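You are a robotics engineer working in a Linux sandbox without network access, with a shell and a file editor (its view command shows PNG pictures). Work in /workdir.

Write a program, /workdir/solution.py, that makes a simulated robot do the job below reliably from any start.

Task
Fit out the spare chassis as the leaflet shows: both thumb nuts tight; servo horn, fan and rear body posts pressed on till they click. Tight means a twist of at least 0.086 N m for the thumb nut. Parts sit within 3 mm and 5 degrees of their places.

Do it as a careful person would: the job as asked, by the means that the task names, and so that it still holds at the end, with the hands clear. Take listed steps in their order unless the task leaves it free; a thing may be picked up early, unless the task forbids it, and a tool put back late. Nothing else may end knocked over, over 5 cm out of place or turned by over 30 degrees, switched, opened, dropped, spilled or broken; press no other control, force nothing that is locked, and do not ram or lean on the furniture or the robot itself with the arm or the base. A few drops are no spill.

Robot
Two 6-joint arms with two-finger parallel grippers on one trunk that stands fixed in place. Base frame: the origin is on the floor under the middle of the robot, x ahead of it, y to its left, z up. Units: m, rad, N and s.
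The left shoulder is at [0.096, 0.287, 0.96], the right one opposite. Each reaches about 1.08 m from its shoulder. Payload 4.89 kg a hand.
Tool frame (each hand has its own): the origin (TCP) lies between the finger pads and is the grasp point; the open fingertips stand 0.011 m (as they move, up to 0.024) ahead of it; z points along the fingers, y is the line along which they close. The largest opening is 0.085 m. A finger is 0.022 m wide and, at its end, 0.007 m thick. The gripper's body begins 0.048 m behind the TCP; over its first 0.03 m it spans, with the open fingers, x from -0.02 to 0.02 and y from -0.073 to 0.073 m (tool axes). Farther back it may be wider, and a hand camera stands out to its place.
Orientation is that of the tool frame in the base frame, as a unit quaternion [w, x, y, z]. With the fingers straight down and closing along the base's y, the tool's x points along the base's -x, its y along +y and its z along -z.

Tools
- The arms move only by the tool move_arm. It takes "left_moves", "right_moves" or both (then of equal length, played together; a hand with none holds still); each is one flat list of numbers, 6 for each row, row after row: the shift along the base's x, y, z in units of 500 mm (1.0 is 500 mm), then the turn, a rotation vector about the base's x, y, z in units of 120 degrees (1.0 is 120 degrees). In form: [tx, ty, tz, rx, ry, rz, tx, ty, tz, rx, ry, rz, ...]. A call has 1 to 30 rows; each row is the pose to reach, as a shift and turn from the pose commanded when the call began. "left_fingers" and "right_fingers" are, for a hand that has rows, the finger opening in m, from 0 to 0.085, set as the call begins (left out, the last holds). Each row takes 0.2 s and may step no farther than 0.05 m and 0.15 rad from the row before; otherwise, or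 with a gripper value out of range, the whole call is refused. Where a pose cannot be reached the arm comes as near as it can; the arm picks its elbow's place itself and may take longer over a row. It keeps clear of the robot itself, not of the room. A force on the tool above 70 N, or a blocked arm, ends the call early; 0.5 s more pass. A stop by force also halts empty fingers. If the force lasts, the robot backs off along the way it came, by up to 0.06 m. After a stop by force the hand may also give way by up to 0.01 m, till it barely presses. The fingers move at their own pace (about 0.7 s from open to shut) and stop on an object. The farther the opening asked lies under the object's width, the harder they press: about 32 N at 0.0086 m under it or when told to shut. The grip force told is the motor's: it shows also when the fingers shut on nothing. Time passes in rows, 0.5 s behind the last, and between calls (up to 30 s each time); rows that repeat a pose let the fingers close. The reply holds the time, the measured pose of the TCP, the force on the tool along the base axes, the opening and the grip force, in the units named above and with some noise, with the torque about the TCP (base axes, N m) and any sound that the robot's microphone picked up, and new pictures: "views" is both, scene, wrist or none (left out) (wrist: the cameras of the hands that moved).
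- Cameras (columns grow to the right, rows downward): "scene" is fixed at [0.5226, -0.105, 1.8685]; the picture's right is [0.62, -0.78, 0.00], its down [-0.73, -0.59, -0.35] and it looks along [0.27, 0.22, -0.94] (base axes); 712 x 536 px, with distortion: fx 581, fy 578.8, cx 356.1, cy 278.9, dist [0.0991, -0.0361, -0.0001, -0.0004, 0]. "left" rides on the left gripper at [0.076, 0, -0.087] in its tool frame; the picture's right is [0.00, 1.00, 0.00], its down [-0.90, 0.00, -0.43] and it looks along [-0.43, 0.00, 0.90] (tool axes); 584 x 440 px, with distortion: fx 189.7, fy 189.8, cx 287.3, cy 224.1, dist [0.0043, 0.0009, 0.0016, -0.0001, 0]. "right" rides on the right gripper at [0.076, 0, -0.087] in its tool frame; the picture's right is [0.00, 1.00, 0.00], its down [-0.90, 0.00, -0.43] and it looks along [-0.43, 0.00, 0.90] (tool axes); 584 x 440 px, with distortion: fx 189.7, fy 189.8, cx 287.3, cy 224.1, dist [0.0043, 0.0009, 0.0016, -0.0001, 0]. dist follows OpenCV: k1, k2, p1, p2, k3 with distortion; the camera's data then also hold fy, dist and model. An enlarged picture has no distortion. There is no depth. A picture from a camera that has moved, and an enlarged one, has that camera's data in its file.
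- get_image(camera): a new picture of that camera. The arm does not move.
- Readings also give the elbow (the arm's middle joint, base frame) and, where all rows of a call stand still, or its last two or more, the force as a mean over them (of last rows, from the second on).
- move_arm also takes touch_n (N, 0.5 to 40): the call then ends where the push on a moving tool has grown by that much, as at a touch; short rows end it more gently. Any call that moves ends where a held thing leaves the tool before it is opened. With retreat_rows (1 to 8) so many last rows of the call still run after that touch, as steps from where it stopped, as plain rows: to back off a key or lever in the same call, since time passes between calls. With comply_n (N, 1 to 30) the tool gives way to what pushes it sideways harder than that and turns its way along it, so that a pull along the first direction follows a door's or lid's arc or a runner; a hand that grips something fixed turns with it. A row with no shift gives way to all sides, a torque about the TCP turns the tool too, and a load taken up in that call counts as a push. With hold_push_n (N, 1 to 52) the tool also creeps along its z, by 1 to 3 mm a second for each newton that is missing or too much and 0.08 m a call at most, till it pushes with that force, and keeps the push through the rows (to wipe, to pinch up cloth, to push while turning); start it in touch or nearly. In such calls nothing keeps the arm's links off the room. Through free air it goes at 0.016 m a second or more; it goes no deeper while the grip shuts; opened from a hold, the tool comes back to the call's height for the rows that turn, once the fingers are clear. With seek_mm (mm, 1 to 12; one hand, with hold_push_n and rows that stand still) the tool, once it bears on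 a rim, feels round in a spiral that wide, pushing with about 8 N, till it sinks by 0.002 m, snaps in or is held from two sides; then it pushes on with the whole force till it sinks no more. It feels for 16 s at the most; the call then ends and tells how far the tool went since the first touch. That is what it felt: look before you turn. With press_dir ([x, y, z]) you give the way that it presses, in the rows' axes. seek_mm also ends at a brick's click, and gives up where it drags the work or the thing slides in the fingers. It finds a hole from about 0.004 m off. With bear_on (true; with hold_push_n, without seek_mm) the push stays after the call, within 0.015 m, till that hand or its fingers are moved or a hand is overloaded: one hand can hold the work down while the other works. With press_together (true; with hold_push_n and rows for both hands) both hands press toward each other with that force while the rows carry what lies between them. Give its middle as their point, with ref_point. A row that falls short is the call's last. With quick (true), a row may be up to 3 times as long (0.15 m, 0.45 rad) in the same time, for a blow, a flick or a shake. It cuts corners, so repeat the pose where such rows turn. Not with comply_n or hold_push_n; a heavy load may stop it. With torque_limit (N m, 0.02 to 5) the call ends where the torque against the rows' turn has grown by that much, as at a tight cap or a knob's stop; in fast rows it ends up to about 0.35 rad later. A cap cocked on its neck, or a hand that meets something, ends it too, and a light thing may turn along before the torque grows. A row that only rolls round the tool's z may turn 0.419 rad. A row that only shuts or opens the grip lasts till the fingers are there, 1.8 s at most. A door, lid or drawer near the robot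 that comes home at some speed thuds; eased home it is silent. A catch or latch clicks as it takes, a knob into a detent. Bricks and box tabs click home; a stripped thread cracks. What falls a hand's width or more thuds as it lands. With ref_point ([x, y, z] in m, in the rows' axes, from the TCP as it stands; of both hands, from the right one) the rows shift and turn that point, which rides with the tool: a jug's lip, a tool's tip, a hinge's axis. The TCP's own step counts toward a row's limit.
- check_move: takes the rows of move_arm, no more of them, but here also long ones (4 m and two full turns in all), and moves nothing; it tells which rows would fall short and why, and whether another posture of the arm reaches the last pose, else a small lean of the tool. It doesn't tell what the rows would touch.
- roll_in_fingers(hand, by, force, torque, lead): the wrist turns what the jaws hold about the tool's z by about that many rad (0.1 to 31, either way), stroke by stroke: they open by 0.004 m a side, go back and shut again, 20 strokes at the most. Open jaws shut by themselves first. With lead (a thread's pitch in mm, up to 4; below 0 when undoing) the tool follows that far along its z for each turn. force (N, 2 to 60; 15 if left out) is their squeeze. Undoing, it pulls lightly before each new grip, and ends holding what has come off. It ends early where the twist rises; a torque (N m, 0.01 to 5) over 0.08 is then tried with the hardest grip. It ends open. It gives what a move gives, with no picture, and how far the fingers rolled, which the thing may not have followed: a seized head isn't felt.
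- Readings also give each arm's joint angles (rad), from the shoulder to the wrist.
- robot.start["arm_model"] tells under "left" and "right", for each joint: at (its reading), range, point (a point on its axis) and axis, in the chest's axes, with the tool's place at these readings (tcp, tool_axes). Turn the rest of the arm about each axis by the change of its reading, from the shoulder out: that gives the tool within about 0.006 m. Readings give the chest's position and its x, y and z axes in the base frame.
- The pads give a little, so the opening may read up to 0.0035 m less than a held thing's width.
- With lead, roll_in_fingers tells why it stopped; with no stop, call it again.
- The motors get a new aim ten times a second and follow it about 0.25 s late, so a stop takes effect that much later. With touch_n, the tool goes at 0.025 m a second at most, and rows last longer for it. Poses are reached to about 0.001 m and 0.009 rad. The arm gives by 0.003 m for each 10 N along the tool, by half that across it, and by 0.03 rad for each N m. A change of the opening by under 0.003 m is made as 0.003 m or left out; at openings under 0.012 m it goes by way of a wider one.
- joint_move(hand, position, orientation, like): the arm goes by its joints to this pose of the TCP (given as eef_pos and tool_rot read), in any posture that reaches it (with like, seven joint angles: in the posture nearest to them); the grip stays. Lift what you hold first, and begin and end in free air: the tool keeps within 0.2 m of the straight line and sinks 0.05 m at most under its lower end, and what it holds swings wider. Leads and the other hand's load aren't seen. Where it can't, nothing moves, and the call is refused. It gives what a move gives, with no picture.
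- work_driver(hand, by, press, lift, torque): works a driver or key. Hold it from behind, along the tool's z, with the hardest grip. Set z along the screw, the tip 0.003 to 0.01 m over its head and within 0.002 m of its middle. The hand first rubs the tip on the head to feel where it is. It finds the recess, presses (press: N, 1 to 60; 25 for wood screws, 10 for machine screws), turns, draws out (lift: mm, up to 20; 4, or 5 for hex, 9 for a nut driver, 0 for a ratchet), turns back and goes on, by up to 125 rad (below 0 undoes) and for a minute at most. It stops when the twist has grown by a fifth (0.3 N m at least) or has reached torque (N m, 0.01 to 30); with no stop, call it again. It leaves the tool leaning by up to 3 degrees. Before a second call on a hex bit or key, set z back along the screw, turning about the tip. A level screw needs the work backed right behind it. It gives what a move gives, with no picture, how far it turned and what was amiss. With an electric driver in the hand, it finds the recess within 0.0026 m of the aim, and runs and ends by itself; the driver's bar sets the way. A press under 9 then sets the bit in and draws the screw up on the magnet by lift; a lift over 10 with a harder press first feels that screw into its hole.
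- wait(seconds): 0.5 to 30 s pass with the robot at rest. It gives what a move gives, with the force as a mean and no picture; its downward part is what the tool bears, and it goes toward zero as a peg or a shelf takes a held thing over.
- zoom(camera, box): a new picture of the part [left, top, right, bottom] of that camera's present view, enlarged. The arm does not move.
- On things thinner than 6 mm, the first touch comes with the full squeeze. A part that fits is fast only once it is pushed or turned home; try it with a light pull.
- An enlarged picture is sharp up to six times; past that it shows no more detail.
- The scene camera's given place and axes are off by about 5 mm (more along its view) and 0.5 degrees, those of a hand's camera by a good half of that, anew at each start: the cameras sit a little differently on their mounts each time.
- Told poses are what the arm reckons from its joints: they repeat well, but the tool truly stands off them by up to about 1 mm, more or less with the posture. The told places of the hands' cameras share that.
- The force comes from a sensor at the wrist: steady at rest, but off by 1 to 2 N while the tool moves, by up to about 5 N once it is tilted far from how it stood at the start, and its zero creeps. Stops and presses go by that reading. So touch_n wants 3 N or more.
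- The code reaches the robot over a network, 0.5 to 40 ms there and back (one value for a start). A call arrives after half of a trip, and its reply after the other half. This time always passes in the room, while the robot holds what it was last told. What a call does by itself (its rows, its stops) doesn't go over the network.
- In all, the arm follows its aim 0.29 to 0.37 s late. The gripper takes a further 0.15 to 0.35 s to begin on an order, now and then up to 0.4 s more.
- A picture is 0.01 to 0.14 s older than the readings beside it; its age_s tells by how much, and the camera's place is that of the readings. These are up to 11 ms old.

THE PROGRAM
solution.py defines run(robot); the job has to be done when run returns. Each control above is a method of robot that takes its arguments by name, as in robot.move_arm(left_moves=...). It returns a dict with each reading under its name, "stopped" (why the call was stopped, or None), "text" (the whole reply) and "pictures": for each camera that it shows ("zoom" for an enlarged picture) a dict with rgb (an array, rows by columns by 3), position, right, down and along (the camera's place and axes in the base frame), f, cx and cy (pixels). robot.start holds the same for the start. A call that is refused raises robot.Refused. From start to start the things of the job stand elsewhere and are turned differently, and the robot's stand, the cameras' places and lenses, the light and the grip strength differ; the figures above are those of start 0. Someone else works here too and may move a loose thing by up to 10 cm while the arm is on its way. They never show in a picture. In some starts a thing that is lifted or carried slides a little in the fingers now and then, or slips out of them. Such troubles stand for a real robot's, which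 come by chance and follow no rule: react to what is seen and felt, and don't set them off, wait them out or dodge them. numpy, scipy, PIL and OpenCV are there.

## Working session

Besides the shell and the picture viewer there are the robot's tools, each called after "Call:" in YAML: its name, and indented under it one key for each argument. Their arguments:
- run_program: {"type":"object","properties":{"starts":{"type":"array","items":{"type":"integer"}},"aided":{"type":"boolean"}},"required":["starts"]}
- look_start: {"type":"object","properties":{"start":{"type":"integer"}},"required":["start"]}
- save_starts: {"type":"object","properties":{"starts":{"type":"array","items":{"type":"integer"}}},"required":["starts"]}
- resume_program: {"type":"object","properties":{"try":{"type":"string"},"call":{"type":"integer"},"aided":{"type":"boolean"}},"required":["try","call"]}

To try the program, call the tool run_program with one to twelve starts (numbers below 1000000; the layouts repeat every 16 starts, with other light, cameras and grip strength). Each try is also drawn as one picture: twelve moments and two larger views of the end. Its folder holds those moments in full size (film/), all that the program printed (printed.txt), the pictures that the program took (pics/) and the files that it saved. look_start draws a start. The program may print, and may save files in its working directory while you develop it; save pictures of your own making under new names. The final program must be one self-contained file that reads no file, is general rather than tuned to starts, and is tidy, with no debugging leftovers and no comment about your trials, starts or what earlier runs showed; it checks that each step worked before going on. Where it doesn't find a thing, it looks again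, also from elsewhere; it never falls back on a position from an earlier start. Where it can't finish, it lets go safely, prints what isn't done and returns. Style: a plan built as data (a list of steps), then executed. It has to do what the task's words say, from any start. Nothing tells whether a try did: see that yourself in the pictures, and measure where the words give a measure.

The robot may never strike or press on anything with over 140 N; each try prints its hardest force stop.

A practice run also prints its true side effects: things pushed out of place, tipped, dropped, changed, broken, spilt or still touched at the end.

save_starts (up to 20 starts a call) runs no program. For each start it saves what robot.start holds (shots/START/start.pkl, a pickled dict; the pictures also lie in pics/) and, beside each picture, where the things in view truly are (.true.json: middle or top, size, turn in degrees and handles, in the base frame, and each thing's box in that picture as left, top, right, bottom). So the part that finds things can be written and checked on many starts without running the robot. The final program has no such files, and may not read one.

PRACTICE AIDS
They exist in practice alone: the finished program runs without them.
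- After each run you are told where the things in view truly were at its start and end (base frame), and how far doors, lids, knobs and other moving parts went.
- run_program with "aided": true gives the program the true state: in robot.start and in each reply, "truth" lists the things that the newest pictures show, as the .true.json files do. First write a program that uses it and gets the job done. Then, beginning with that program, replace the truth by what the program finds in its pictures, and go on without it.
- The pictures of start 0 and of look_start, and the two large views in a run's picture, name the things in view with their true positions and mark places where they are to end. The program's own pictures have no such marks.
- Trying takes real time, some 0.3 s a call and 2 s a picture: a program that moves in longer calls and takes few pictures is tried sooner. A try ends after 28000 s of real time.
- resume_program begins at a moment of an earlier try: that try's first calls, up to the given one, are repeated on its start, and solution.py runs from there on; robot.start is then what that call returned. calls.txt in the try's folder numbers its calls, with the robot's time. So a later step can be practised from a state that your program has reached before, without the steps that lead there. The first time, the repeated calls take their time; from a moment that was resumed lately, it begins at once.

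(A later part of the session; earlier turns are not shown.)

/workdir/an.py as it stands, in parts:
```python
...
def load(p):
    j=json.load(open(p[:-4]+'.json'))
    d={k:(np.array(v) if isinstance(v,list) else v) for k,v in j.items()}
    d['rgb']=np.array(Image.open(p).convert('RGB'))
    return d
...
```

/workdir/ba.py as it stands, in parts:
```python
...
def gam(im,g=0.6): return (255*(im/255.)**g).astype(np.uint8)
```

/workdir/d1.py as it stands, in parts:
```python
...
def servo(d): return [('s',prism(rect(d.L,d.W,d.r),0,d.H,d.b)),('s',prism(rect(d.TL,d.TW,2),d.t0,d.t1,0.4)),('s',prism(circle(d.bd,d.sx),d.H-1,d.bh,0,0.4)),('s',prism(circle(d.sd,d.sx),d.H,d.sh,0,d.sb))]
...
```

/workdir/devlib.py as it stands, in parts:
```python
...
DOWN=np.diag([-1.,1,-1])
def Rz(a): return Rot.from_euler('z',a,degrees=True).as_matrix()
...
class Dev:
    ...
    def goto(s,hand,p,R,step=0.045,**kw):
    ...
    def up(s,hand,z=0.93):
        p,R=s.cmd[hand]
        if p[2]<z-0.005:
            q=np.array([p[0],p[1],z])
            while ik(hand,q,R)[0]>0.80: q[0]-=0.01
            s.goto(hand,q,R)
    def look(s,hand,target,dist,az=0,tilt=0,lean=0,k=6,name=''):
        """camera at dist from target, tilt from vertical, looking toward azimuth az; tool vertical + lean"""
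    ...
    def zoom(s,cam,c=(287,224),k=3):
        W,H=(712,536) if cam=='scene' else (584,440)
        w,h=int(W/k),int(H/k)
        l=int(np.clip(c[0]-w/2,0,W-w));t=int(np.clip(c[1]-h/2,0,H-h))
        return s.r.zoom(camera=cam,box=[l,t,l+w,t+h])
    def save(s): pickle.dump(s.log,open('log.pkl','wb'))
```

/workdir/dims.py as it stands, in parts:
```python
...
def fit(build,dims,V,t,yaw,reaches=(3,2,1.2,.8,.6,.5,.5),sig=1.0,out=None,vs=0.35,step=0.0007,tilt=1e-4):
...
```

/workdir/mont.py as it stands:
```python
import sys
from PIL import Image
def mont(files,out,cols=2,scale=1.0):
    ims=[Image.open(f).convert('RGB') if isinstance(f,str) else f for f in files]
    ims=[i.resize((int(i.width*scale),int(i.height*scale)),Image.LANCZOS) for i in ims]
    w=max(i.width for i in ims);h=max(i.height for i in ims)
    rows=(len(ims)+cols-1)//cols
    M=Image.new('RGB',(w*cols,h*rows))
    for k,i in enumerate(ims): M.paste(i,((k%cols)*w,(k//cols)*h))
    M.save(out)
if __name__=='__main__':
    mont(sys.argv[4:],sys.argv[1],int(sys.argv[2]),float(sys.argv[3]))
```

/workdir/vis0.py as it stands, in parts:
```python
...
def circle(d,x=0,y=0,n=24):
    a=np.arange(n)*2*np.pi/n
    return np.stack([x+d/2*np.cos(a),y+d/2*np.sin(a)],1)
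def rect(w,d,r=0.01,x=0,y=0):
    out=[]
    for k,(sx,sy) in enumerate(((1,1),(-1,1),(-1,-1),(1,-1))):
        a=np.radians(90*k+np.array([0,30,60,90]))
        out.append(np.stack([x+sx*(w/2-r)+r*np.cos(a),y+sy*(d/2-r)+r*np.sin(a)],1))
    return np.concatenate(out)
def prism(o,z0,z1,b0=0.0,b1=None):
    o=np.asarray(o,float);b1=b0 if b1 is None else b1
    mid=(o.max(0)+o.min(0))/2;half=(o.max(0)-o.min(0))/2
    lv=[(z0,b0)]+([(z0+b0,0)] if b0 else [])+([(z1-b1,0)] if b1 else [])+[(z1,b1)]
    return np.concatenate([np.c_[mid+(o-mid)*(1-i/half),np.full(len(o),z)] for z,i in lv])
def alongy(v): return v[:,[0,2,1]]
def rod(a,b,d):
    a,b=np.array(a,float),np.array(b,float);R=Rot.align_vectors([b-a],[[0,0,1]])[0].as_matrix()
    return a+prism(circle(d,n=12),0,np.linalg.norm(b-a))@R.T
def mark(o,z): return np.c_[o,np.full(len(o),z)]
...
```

View /workdir/v/a.png

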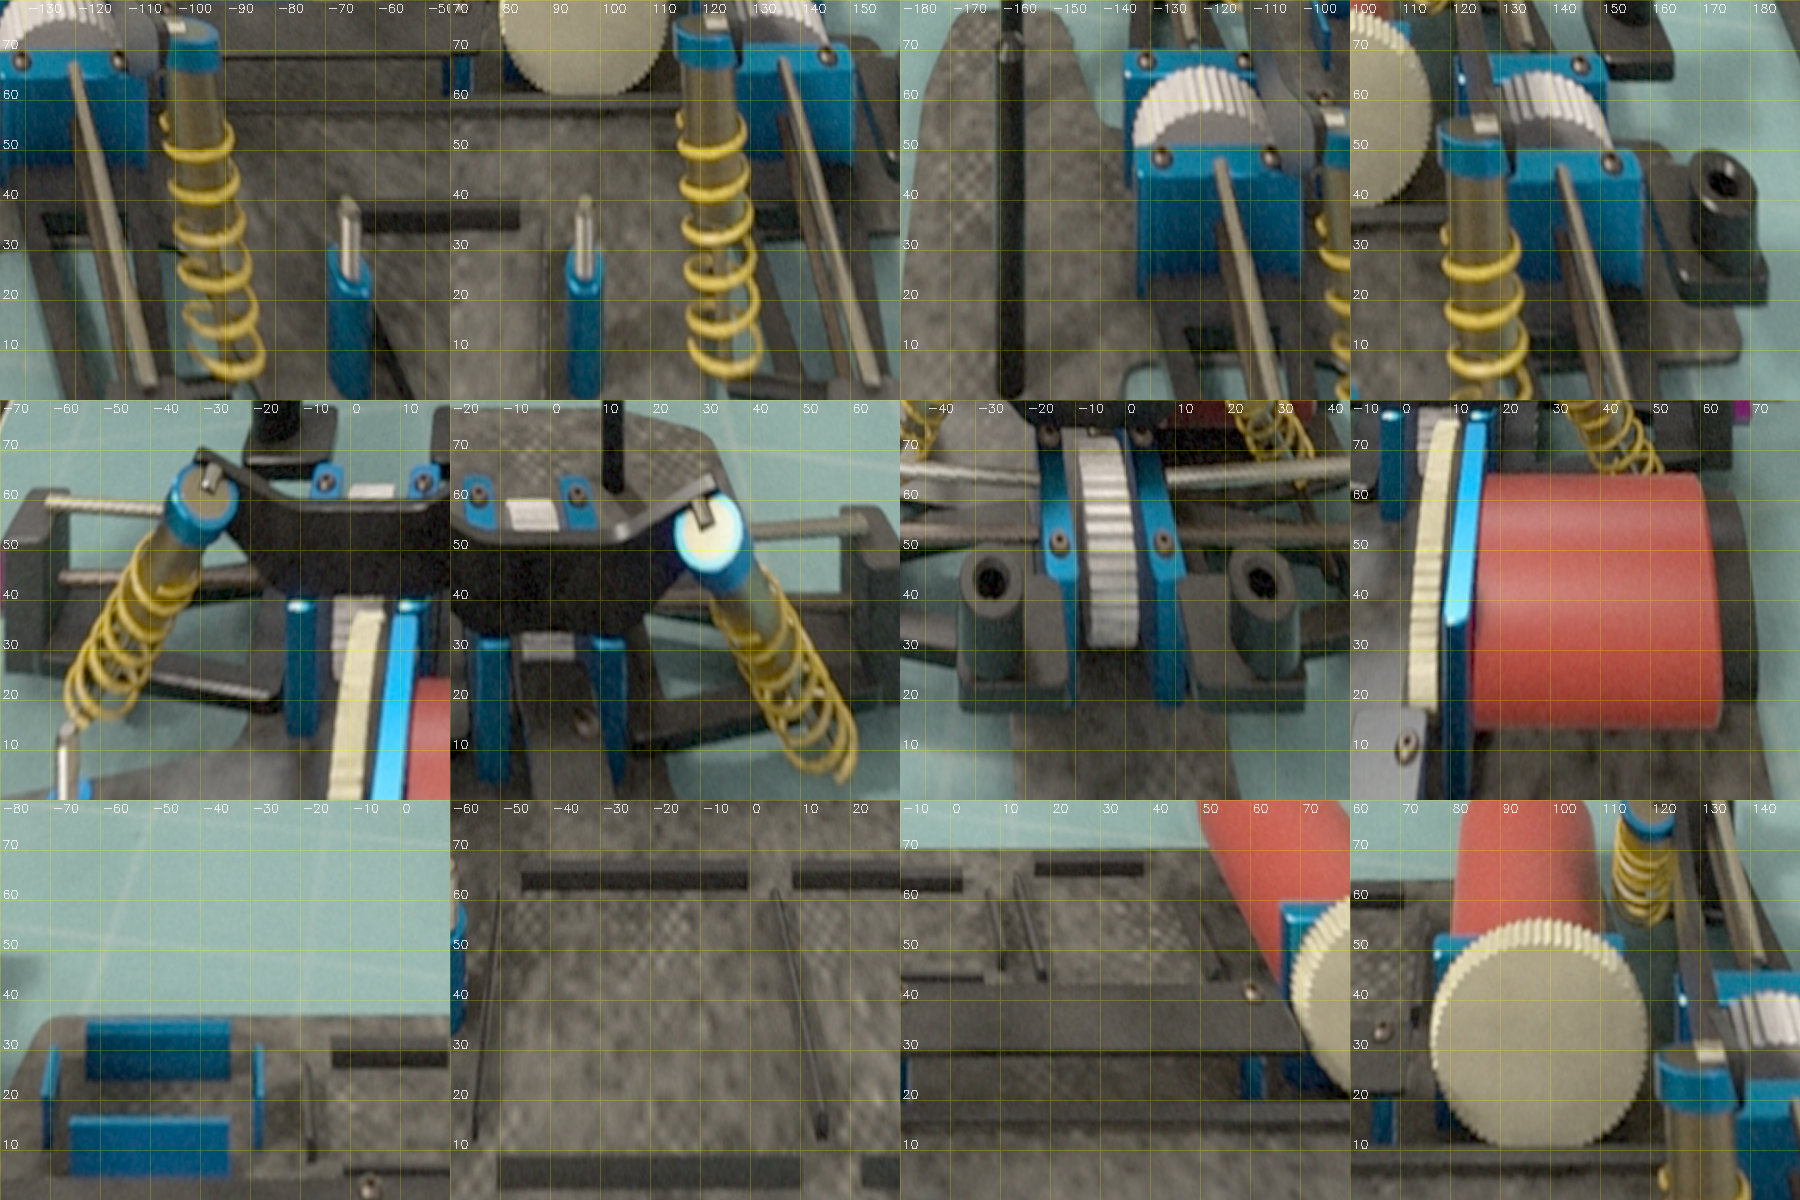

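View /workdir/v/b.png

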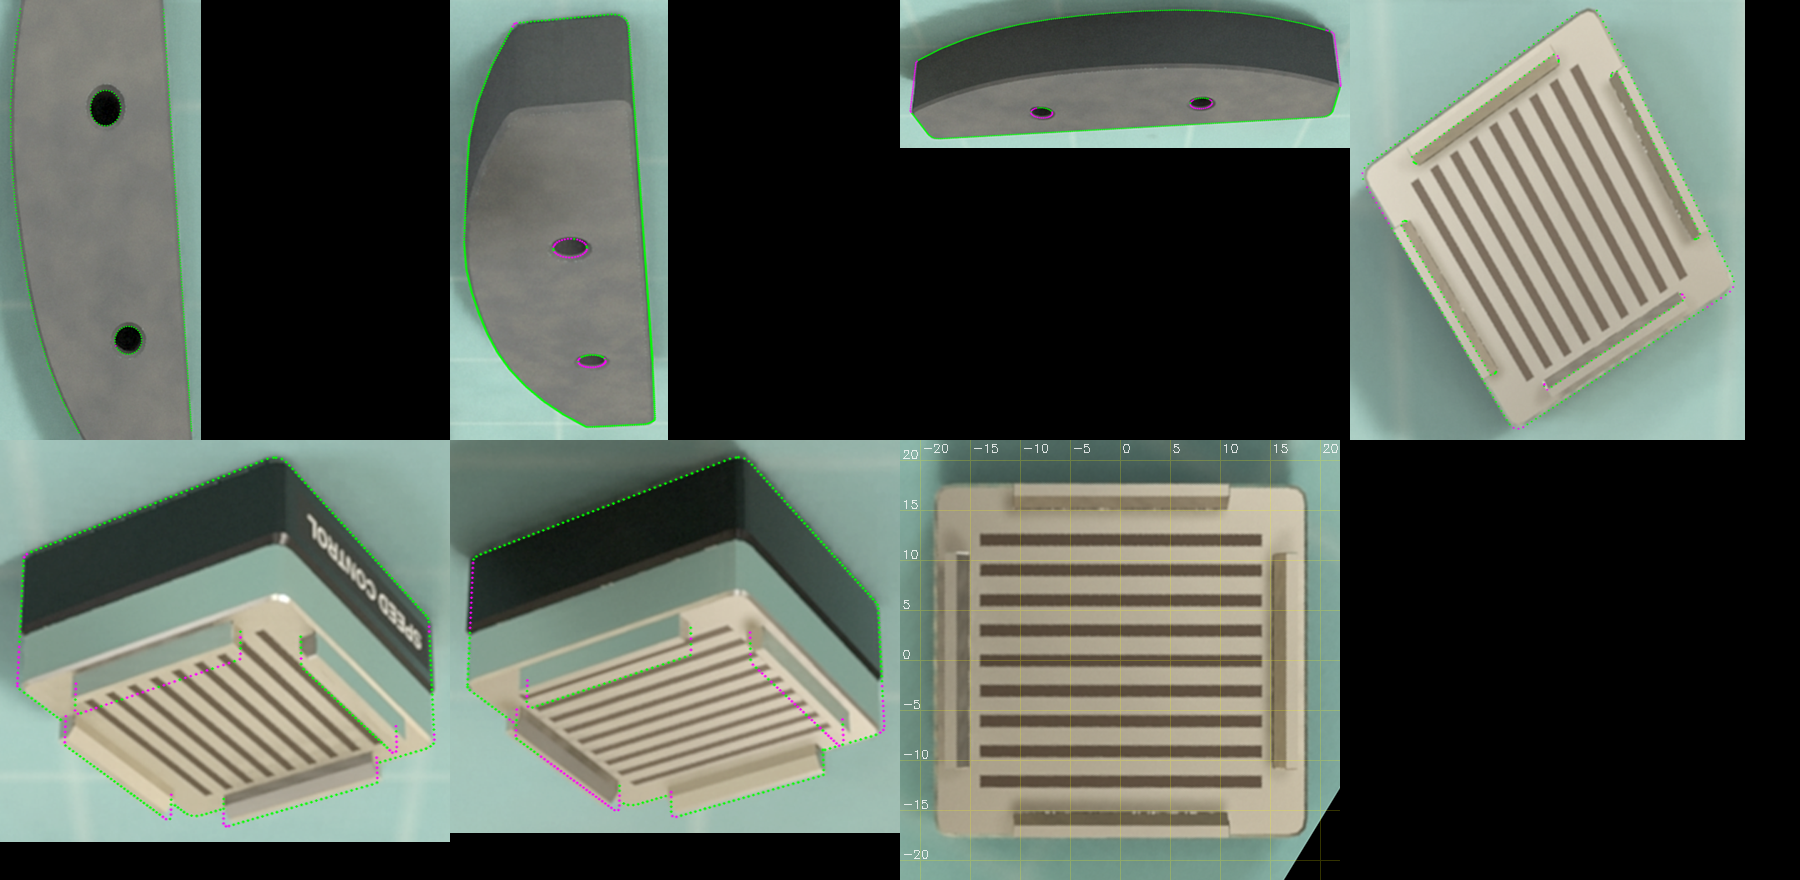

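```bash
cd /workdir; cat > d4.py <<'E'
from dims import *
C=pickle.load(open('runs/006_start6/cal2.pkl','rb'))
A=Rot.from_euler('z',-81.28,degrees=True).as_matrix();O=np.array([0.665,0.255,0.7402])+A@[0.0005,0.00085,0]
def sym(p): p=np.array(p,float);return np.r_[p,p*[1,-1]]
def pocket(x,y,a,b,la,lb,h,t=2):
    return [('s',prism(rect(t,la,x=x+s*(a+t)/2,y=y),3,h,0,.3)) for s in(1,-1)]+[('s',prism(rect(lb,t,x=x,y=y+s*(b+t)/2),3,h,0,.3)) for s in(1,-1)]
def ch(d):
    m=[('s',prism(sym([(d.f0,d.f0y),(d.f1,d.f1y),(d.f1+3,d.fy),(d.f2-3,d.fy),(d.f2,d.fy-2.5),(d.f3,28)]),d.z0,d.z1,.3)),
       ('o',prism(rect(330,48,x=0),d.z0,d.z1)),
       ('s',prism(sym([(d.m0,27),(d.m1,d.my-3),(d.m1+4,d.my),(d.m2-4,d.my),(d.m2,d.my-3),(d.m3,27)]),d.z0,d.z1,.3)),
       ('s',prism(rect(40,d.tw,3,x=d.tx-20),d.z0,d.z1,.3))]
    m+=pocket(d.sx,d.sy,d.sa,d.sb,d.sla,d.slb,d.sh,d.st)+pocket(d.rx,d.ry,d.ra,d.rb,d.rla,d.rlb,d.rh)+pocket(d.ex,d.ey,d.ea,d.eb,d.ela,d.elb,d.eh)
    m+=pocket(d.p1,d.py,d.pa,d.pb,d.pla,d.plb,d.ph)+pocket(d.p2,d.py,d.pa,d.pb,d.pla,d.plb,d.ph)
    for x in(d.u1,d.u2): m+=[('s',prism(circle(d.ud,x,d.uy),3,d.uh,0,.5)),('s',prism(circle(d.vd,x,d.uy),20,d.vh,0,.7))]
    m+=[('s',alongy(prism(circle(d.md,d.mx,d.mz,32),d.my0,d.my1,.5))),('s',alongy(prism(circle(d.bd,d.mx,d.mz,32),d.my1-1,d.by,.5))),('s',alongy(prism(circle(d.gd,d.mx,d.mz,32),d.gy0,d.gy1,.3))),
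        ('s',prism(rect(d.ml,d.mw,1,d.mx,d.mmy),3,d.mh,0,1)),('s',prism(rect(d.tl,d.tdw,2,d.tdx),d.tz0,d.tz1,.3))]
    for s in(1,-1):
        m+=[('s',prism(circle(d.pd,d.px,s*d.piy),3,d.pih,0,d.pib)),('s',prism(circle(d.kd,d.kx,s*d.ky),28,d.kh,0,.4)),('m',mark(circle(d.khd,d.kx,s*d.ky),d.kh)),
            ('s',prism(rect(d.kl,d.kw,2,d.kbx,s*d.kby),d.kz0,d.kz1,.5))]
        for ax,shx,shz,tx,tz in((d.a1,d.s1,d.s1z,d.t1,d.t1z),(d.a2,d.s2,d.s2z,d.t2,d.t2z)):
            m+=[('s',prism(rect(d.bl,d.bw,1,ax,s*d.bky),3,d.bh,0,1)),('s',prism(rect(d.hl,d.hw,2,ax,s*d.hy),d.hz0,d.hz1,1)),
                ('s',alongy(prism(circle(d.xd,ax,d.az,6),*sorted((s*d.xy0,s*d.xy1))))),('s',rod((ax,s*70,d.az),(ax,s*94,d.az),4)),
                ('s',rod((ax,s*d.l0,d.l0z),(ax,s*d.l1,d.l1z),3)),('o',rod((ax,s*12,d.az),(ax,s*70,d.az),3.5)),
                ('o',prism([(ax-18,s*15),(ax+18,s*15),(ax+8,s*72),(ax-8,s*72)],6,11)),
                ('o',rod((shx,s*d.shy0,shz-43),(shx,s*d.shy1,shz),14)),
                ('s',rod((shx,s*(d.shy1+3),shz-5),(shx,s*d.shy1,shz),d.capd)),
                ('o',alongy(prism([(0,0)]*0+[(s*0,30),(s*18,30),(s*34,tz),(s*28,tz),(0,tz-11)],tx-1.5,tx+1.5))[:,[1,0,2]])]
    for ax in(d.a1,d.a2): m+=[('s',alongy(prism(circle(d.wd,ax,d.az),-d.wy,d.wy)))]
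    return m
D=dict(f0=-181.5,f0y=32,f1=-175,f1y=57,fy=60,f2=-142,f3=-135,z0=1.5,z1=4,m0=-90,m1=-78,my=74,m2=117,m3=126,tw=48,tx=182,
 sx=-49.7,sy=45.5,sa=41.5,sb=21.5,sla=12,slb=32,sh=15,st=2,rx=1.3,ry=45.5,ra=35,rb=27.5,rla=18,rlb=25,rh=9,ex=49.5,ey=45.5,ea=39.5,eb=37.5,ela=28,elb=30,eh=9,
 p1=-20.5,p2=52,py=-46.5,pa=70,pb=46.5,pla=38,plb=60,ph=9,u1=-66,u2=97,uy=-46.5,ud=7.5,uh=27,vd=4,vh=39,
 md=30,mx=96,mz=30.5,my0=13,my1=63,bd=25,by=70,gd=42,gy0=0,gy1=5,ml=36,mw=5,mmy=10,mh=47,tl=172,tdw=16,tdx=-13,tz0=27,tz1=29,
 pd=6.5,px=-160,piy=28,pih=72,pib=2.5,kd=13,kx=174.5,ky=26.5,kh=45,khd=7,kl=18,kw=22,kbx=172,kby=22,kz0=25,kz1=30,
 a1=-112.5,a2=145.5,s1=-96,s2=121,s1z=52,s2z=59,t1=-103,t2=128,t1z=60,t2z=66,bl=32,bw=6,bky=12,bh=37,hl=13,hw=11,hy=73.5,hz0=8,hz1=40,xd=13.5,xy0=79,xy1=84,az=26,l0=14,l0z=37,l1=72,l1z=40,shy0=57,shy1=30,capd=14,wd=32,wy=4.5)
im,t,R,d=fit(ch,D,C,O,-81.28,reaches=(3,3,3,2.5,2,1.5,1,.8,.6,.6),sig=3,step=0.0012,vs=0.15)
pickle.dump((t,R,d),open('chfit.pkl','wb'))
for i in im: i.thumbnail((950,700))
mont([im[k] for k in(1,6,9,10,13,14)],'v/a.png',2)
E
time python3 d4.py
```

```text
t [665.984 254.856 739.034] yaw -81.29 med 0.162 off 0.32
  f0=-181.91? f0y=33.75? f1=-175.07? f1y=56.16? fy=59.90 f2=-143.81? f3=-134.58? z0=2.07? z1=5.09? m0=-89.33? m1=-78.55? my=73.96 m2=116.87? m3=125.66? tw=44.34 tx=182.40? sx=-49.87? sy=45.17 sa=41.63 sb=21.60 sla=11.04 slb=31.18 sh=16.94? st=1.82 rx=1.18? ry=45.07 ra=36.70 rb=25.49 rla=17.64 rlb=26.00 rh=8.86? ex=49.04? ey=45.14 ea=39.53 eb=35.49 ela=27.60 elb=29.73? eh=8.91? p1=-20.14? p2=52.30? py=-46.38 pa=69.63 pb=45.68 pla=36.68 plb=59.71 ph=8.98? u1=-64.94? u2=97.19? uy=-46.50 ud=7.00 uh=28.85? vd=3.97 vh=39.99? md=35.18 mx=96.27? mz=25.09? my0=14.09 my1=64.25 bd=29.39 by=71.96 gd=46.20 gy0=2.19 gy1=8.66 ml=39.69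 mw=4.82 mmy=11.36 mh=43.16? tl=173.63? tdw=13.82 tdx=-14.55? tz0=28.20? tz1=30.68? pd=5.41 px=-158.01? piy=28.02 pih=73.96? pib=1.53? kd=12.85 kx=174.60? ky=27.14 kh=45.59? khd=5.24 kl=17.71 kw=21.62 kbx=172.36? kby=22.87 kz0=27.92? kz1=34.33? a1=-112.98? a2=145.45? s1=-96.00? s2=121.00? s1z=52.00? s2z=59.00? t1=-103.00? t2=128.00? t1z=60.00? t2z=66.00? bl=34.79 bw=7.42 bky=11.61 bh=34.00? hl=13.97 hw=9.69 hy=74.09 hz0=6.82? hz1=37.62? xd=13.30 xy0=79.24 xy1=83.63 az=22.18? l0=14.82 l0z=35.26? l1=71.94 l1z=39.17? shy0=57.00? shy1=30.00? capd=14.00? wd=32.63 wy=5.07
real	2m4.344s
user	2m10.583s
sys	0m2.136s
```

View /workdir/v/a.png

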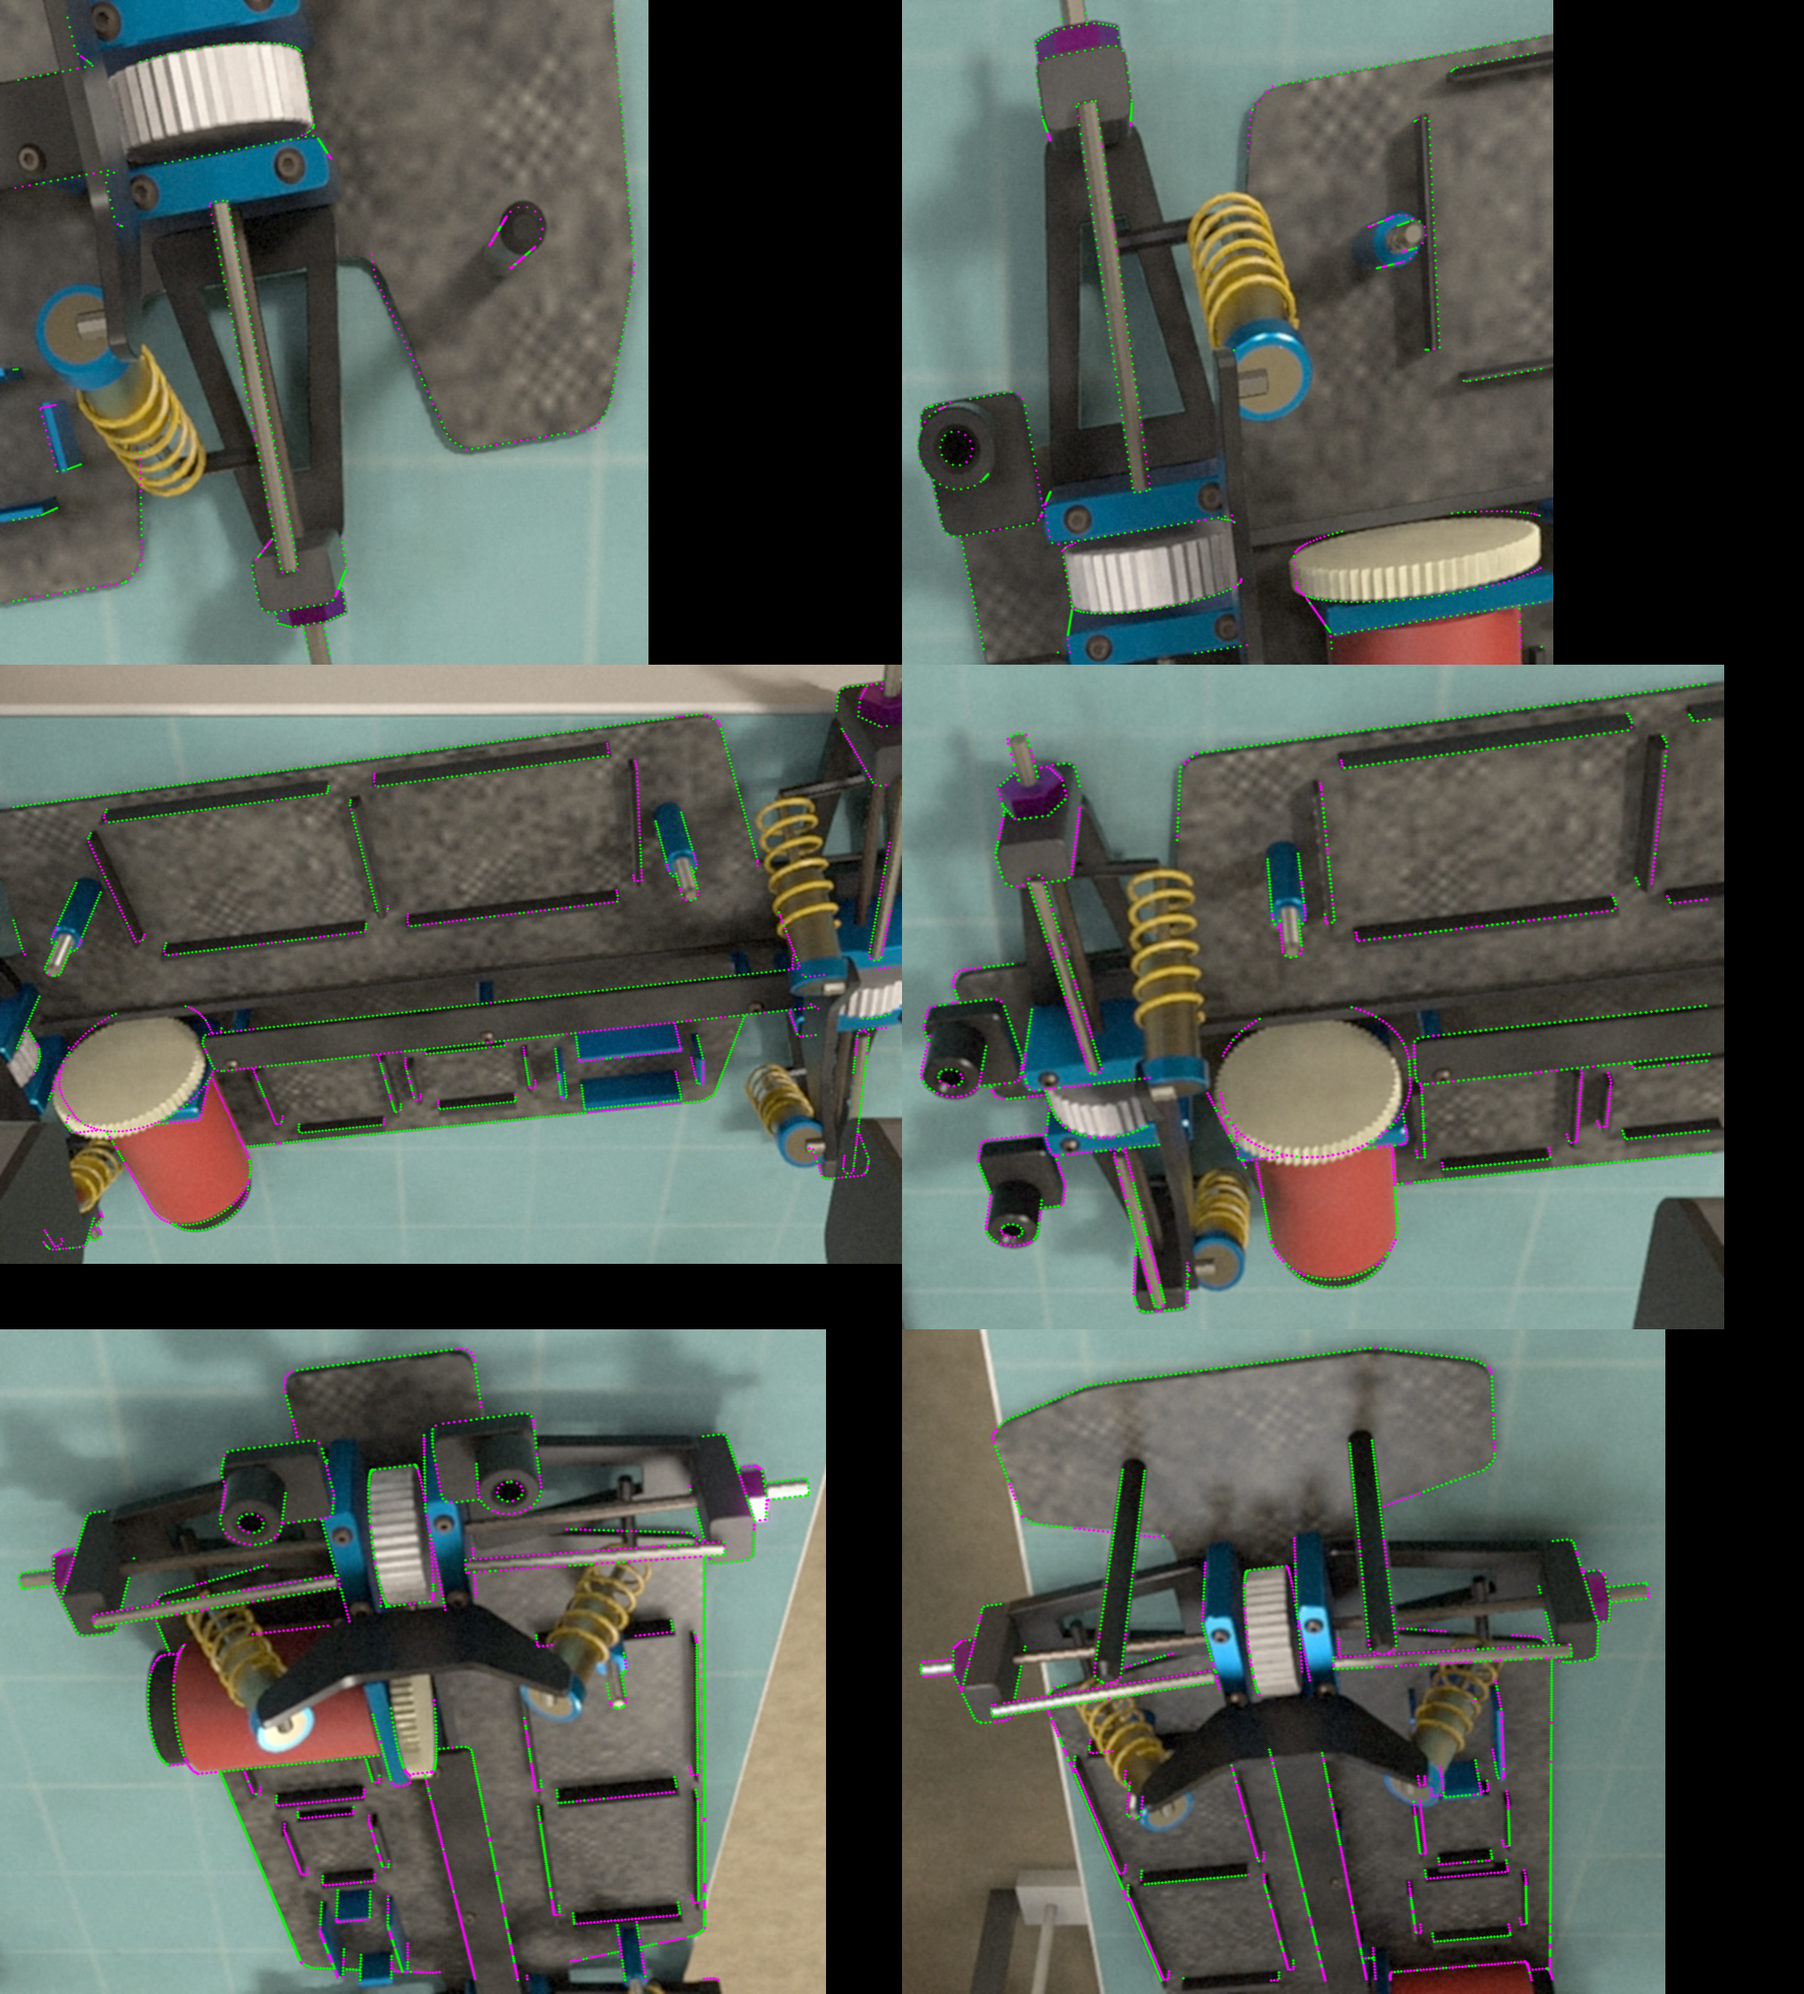

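```bash
cd /workdir
cat > ex.py <<'E'
def run(robot):
    d=Dev(robot)
    d.goto('right',[0.6,-0.3,1.1],DOWN)
    d.goto('left',[0.75,0.62,1.0],DOWN)
    for w in (0.085,0.05,0.03,0.016,0.0):
        d.last=robot.move_arm(left_moves=[0.]*6*6,left_fingers=w)
        z=dict(d.zoom('left',(287,280),3 if w>0.04 else 4)['pictures']['zoom']);z.update(name='f',hand='left',read={k:v for k,v in d.last.items() if k.startswith('left')});d.log.append(z);print(d.last['left_gripper_width'])
    # the left hand seen by the right camera
    for yaw,w in((0,0.085),(90,0.085),(90,0.02),(0,0.02)):
        d.goto('left',[0.75,0.3,0.9],Rz(yaw)@DOWN,left_fingers=w)
        c=np.array([0.75,0.3,0.98])
        d.look('right',c,0.5,90,85,lean=50,k=2.2,name=f'hand{yaw}')
        d.log[-1]['other']={k:v for k,v in d.last.items() if k.startswith('left')}
    d.up('right',1.05);d.goto('right',[0.6,-0.3,1.1],DOWN)
    d.goto('left',[0.7,0.7,0.9],DOWN)
    for w in (0.085,0.045,0.02,0.0):
        d.goto('left',[0.7,0.7,0.78],DOWN,left_fingers=w)
        robot.wait(seconds=1)
        r=d.goto('left',[0.7,0.7,0.745],DOWN,step=0.003,touch_n=3)
        print(w,r['left_gripper_width'],r['left_eef_pos'],r['left_wrist_force'],r['stopped'])
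    print(r['text'])
    d.up('left')
    for p in([0.45,-0.5,1.05],[0.45,-0.35,1.05],[0.55,-0.55,1.05],[0.6,-0.65,1.0]):
        print(robot.check_move(right_moves=list((np.array(p)-d.cmd['right'][0])/0.5)+[0,0,0])['text'])
    d.save()
E
cat devlib.py ex.py > solution.py
```

```text
(no output)
```

Call:
run_program:
  starts: [4]
  aided: true

```text
start 4: the program ran to its end; ended at 69 s after 48 calls; force stops 0; side effects: none; picture: runs/008_start4/film.png
truly, at the start (base frame, m): spare chassis middle [0.748, 0.054, 0.776], turned -96.0 degrees; saddle pack middle [0.627, -0.276, 0.751], turned -91.0 degrees; saddle pack middle [0.892, -0.293, 0.751], turned -136.0 degrees; battery strap middle [0.773, -0.361, 0.746], turned 87.0 degrees; steering servo middle [0.667, 0.344, 0.76], turned -14.0 degrees; radio receiver middle [0.946, 0.221, 0.748], turned 91.0 degrees; speed control middle [0.979, 0.344, 0.75], turned -45.0 degrees; foam bumper middle [0.941, 0.464, 0.751], turned -165.0 degrees; bumper plate middle [0.801, 0.357, 0.75], turned 82.0 degrees; thumb nut middle [0.765, -0.205, 0.751], turned -101.0 degrees; body post middle [0.842, -0.22, 0.779], turned -90.0 degrees; thumb nut middle [0.811, -0.206, 0.751], turned -98.0 degrees; body post middle [0.886, -0.22, 0.779], turned -90.0 degrees; servo horn middle [0.745, 0.31, 0.761], turned -90.0 degrees; cooling fan middle [0.967, 0.093, 0.746], turned -3.0 degrees
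truly, at the end (base frame, m): spare chassis middle [0.748, 0.054, 0.776], turned -96.0 degrees; saddle pack middle [0.627, -0.276, 0.751], turned -91.0 degrees; saddle pack middle [0.892, -0.293, 0.751], turned -136.0 degrees; battery strap middle [0.773, -0.361, 0.746], turned 87.0 degrees; steering servo middle [0.667, 0.344, 0.76], turned -14.0 degrees; radio receiver middle [0.946, 0.221, 0.748], turned 91.0 degrees; speed control middle [0.979, 0.344, 0.75], turned -45.0 degrees; foam bumper middle [0.941, 0.464, 0.751], turned -165.0 degrees; bumper plate middle [0.801, 0.357, 0.75], turned 82.0 degrees; thumb nut middle [0.765, -0.205, 0.751], turned -101.0 degrees; body post middle [0.842, -0.22, 0.779], turned -90.0 degrees; thumb nut middle [0.811, -0.206, 0.751], turned -98.0 degrees; body post middle [0.886, -0.22, 0.779], turned -90.0 degrees; servo horn middle [0.745, 0.31, 0.761], turned -90.0 degrees; cooling fan middle [0.967, 0.093, 0.746], turned -3.0 degrees
g as the tool got [-0.0001  0.0005  0.006 ]
0.085 0.0851 [0.6999, 0.7005, 0.751] [0.1, 0.1, 1.0] stopped in row 12 (left hand): the force on the tool changed by as much as was asked; the commanded pose now lies on the row's line, as far along as the tool got
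  off stopped in row 8 (left hand): the force on the tool changed by as much as was asked; the commanded pose now lies on the row's line, as far along as the tool got [-0.0002 -0.0008  0.0167]
0.045 0.0451 [0.6998, 0.6992, 0.7617] [0.2, -0.7, 0.3] stopped in row 8 (left hand): the force on the tool changed by as much as was asked; the commanded pose now lies on the row's line, as far along as the tool got
  off stopped in row 8 (left hand): the force on the tool changed by as much as was asked; the commanded pose now lies on the row's line, as far along as the tool got [0.     0.0007 0.0193]
0.02 0.0204 [0.7, 0.7007, 0.7643] [-0.2, -0.4, 0.7] stopped in row 8 (left hand): the force on the tool changed by as much as was asked; the commanded pose now lies on the row's line, as far along as the tool got
  off stopped in row 8 (left hand): the force on the tool changed by as much as was asked; the commanded pose now lies on the row's line, as far along as the tool got [ 0.     -0.0005  0.0192]
0.0 0.0 [0.7, 0.6995, 0.7642] [0.1, -0.6, 0.6] stopped in row 8 (left hand): the force on the tool changed by as much as was asked; the commanded pose now lies on the row's line, as far along as the tool got
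t: 66.9
left_eef_pos: [0.7, 0.6995, 0.7642]
left_tool_rot: [0.0, 0.002, 1.0, -0.001]
left_wrist_force: [0.1, -0.6, 0.6]
left_moment: [0.0, 0.08, -0.01]
left_gripper_width: 0.0
left_grasp_force: 23.6
left_joint angles: [-0.606, 0.763, 0.0, 1.538, 2.299, 1.571, -0.609]
left_elbow: [0.3048, 0.5809, 1.2669]
right_eef_pos: [0.5997, -0.3001, 1.1001]
right_tool_rot: [0.0, 0.001, 1.0, 0.0]
right_wrist_force: [0.5, 0.4, 0.4]
right_moment: [-0.06, 0.07, 0.01]
right_gripper_width: 0.0851
right_grasp_force: 0.1
right_joint angles: [-0.026, 0.11, 0.0, 1.564, 1.672, 1.571, -0.024]
right_elbow: [0.107, -0.4141, 1.3821]
left joints allow a turn about the tool's z of: [2.443, -3.665]
chest position: [-0.0001, 0.0, 0.9602]
chest axes: [[1.0, 0.0, 0.0], [0.0, 1.0, 0.0], [0.0, 0.0, 1.0]]
stopped in row 8 (left hand): the force on the tool changed by as much as was asked; the commanded pose now lies on the row's line, as far along as the tool got
every row is in reach
every row is in reach
every row is in reach
every row is in reach
```

```bash
cd /workdir
head -12 runs/008_start4/printed.txt | cut -c1-200; python3 - <<'E'
import pickle
from ba import gam
from mont import mont
from PIL import Image
L=pickle.load(open('/workdir/runs/008_start4/log.pkl','rb'))
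mont([Image.fromarray(gam(c['rgb'],0.6)) for c in L],'/workdir/v/a.png',3,1.0)
E
```

```text
0.0851
0.0504
0.0305
0.0165
0.0
  off stopped in row 12 (left hand): the force on the tool changed by as much as was asked; the commanded pose now lies on the row's line, as far along as the tool got [-0.0001  0.0005  0.006 ]
0.085 0.0851 [0.6999, 0.7005, 0.751] [0.1, 0.1, 1.0] stopped in row 12 (left hand): the force on the tool changed by as much as was asked; the commanded pose now lies on the row's line, as far along a
  off stopped in row 8 (left hand): the force on the tool changed by as much as was asked; the commanded pose now lies on the row's line, as far along as the tool got [-0.0002 -0.0008  0.0167]
0.045 0.0451 [0.6998, 0.6992, 0.7617] [0.2, -0.7, 0.3] stopped in row 8 (left hand): the force on the tool changed by as much as was asked; the commanded pose now lies on the row's line, as far along 
  off stopped in row 8 (left hand): the force on the tool changed by as much as was asked; the commanded pose now lies on the row's line, as far along as the tool got [0.     0.0007 0.0193]
0.02 0.0204 [0.7, 0.7007, 0.7643] [-0.2, -0.4, 0.7] stopped in row 8 (left hand): the force on the tool changed by as much as was asked; the commanded pose now lies on the row's line, as far along as 
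  off stopped in row 8 (left hand): the force on the tool changed by as much as was asked; the commanded pose now lies on the row's line, as far along as the tool got [ 0.     -0.0005  0.0192]
```

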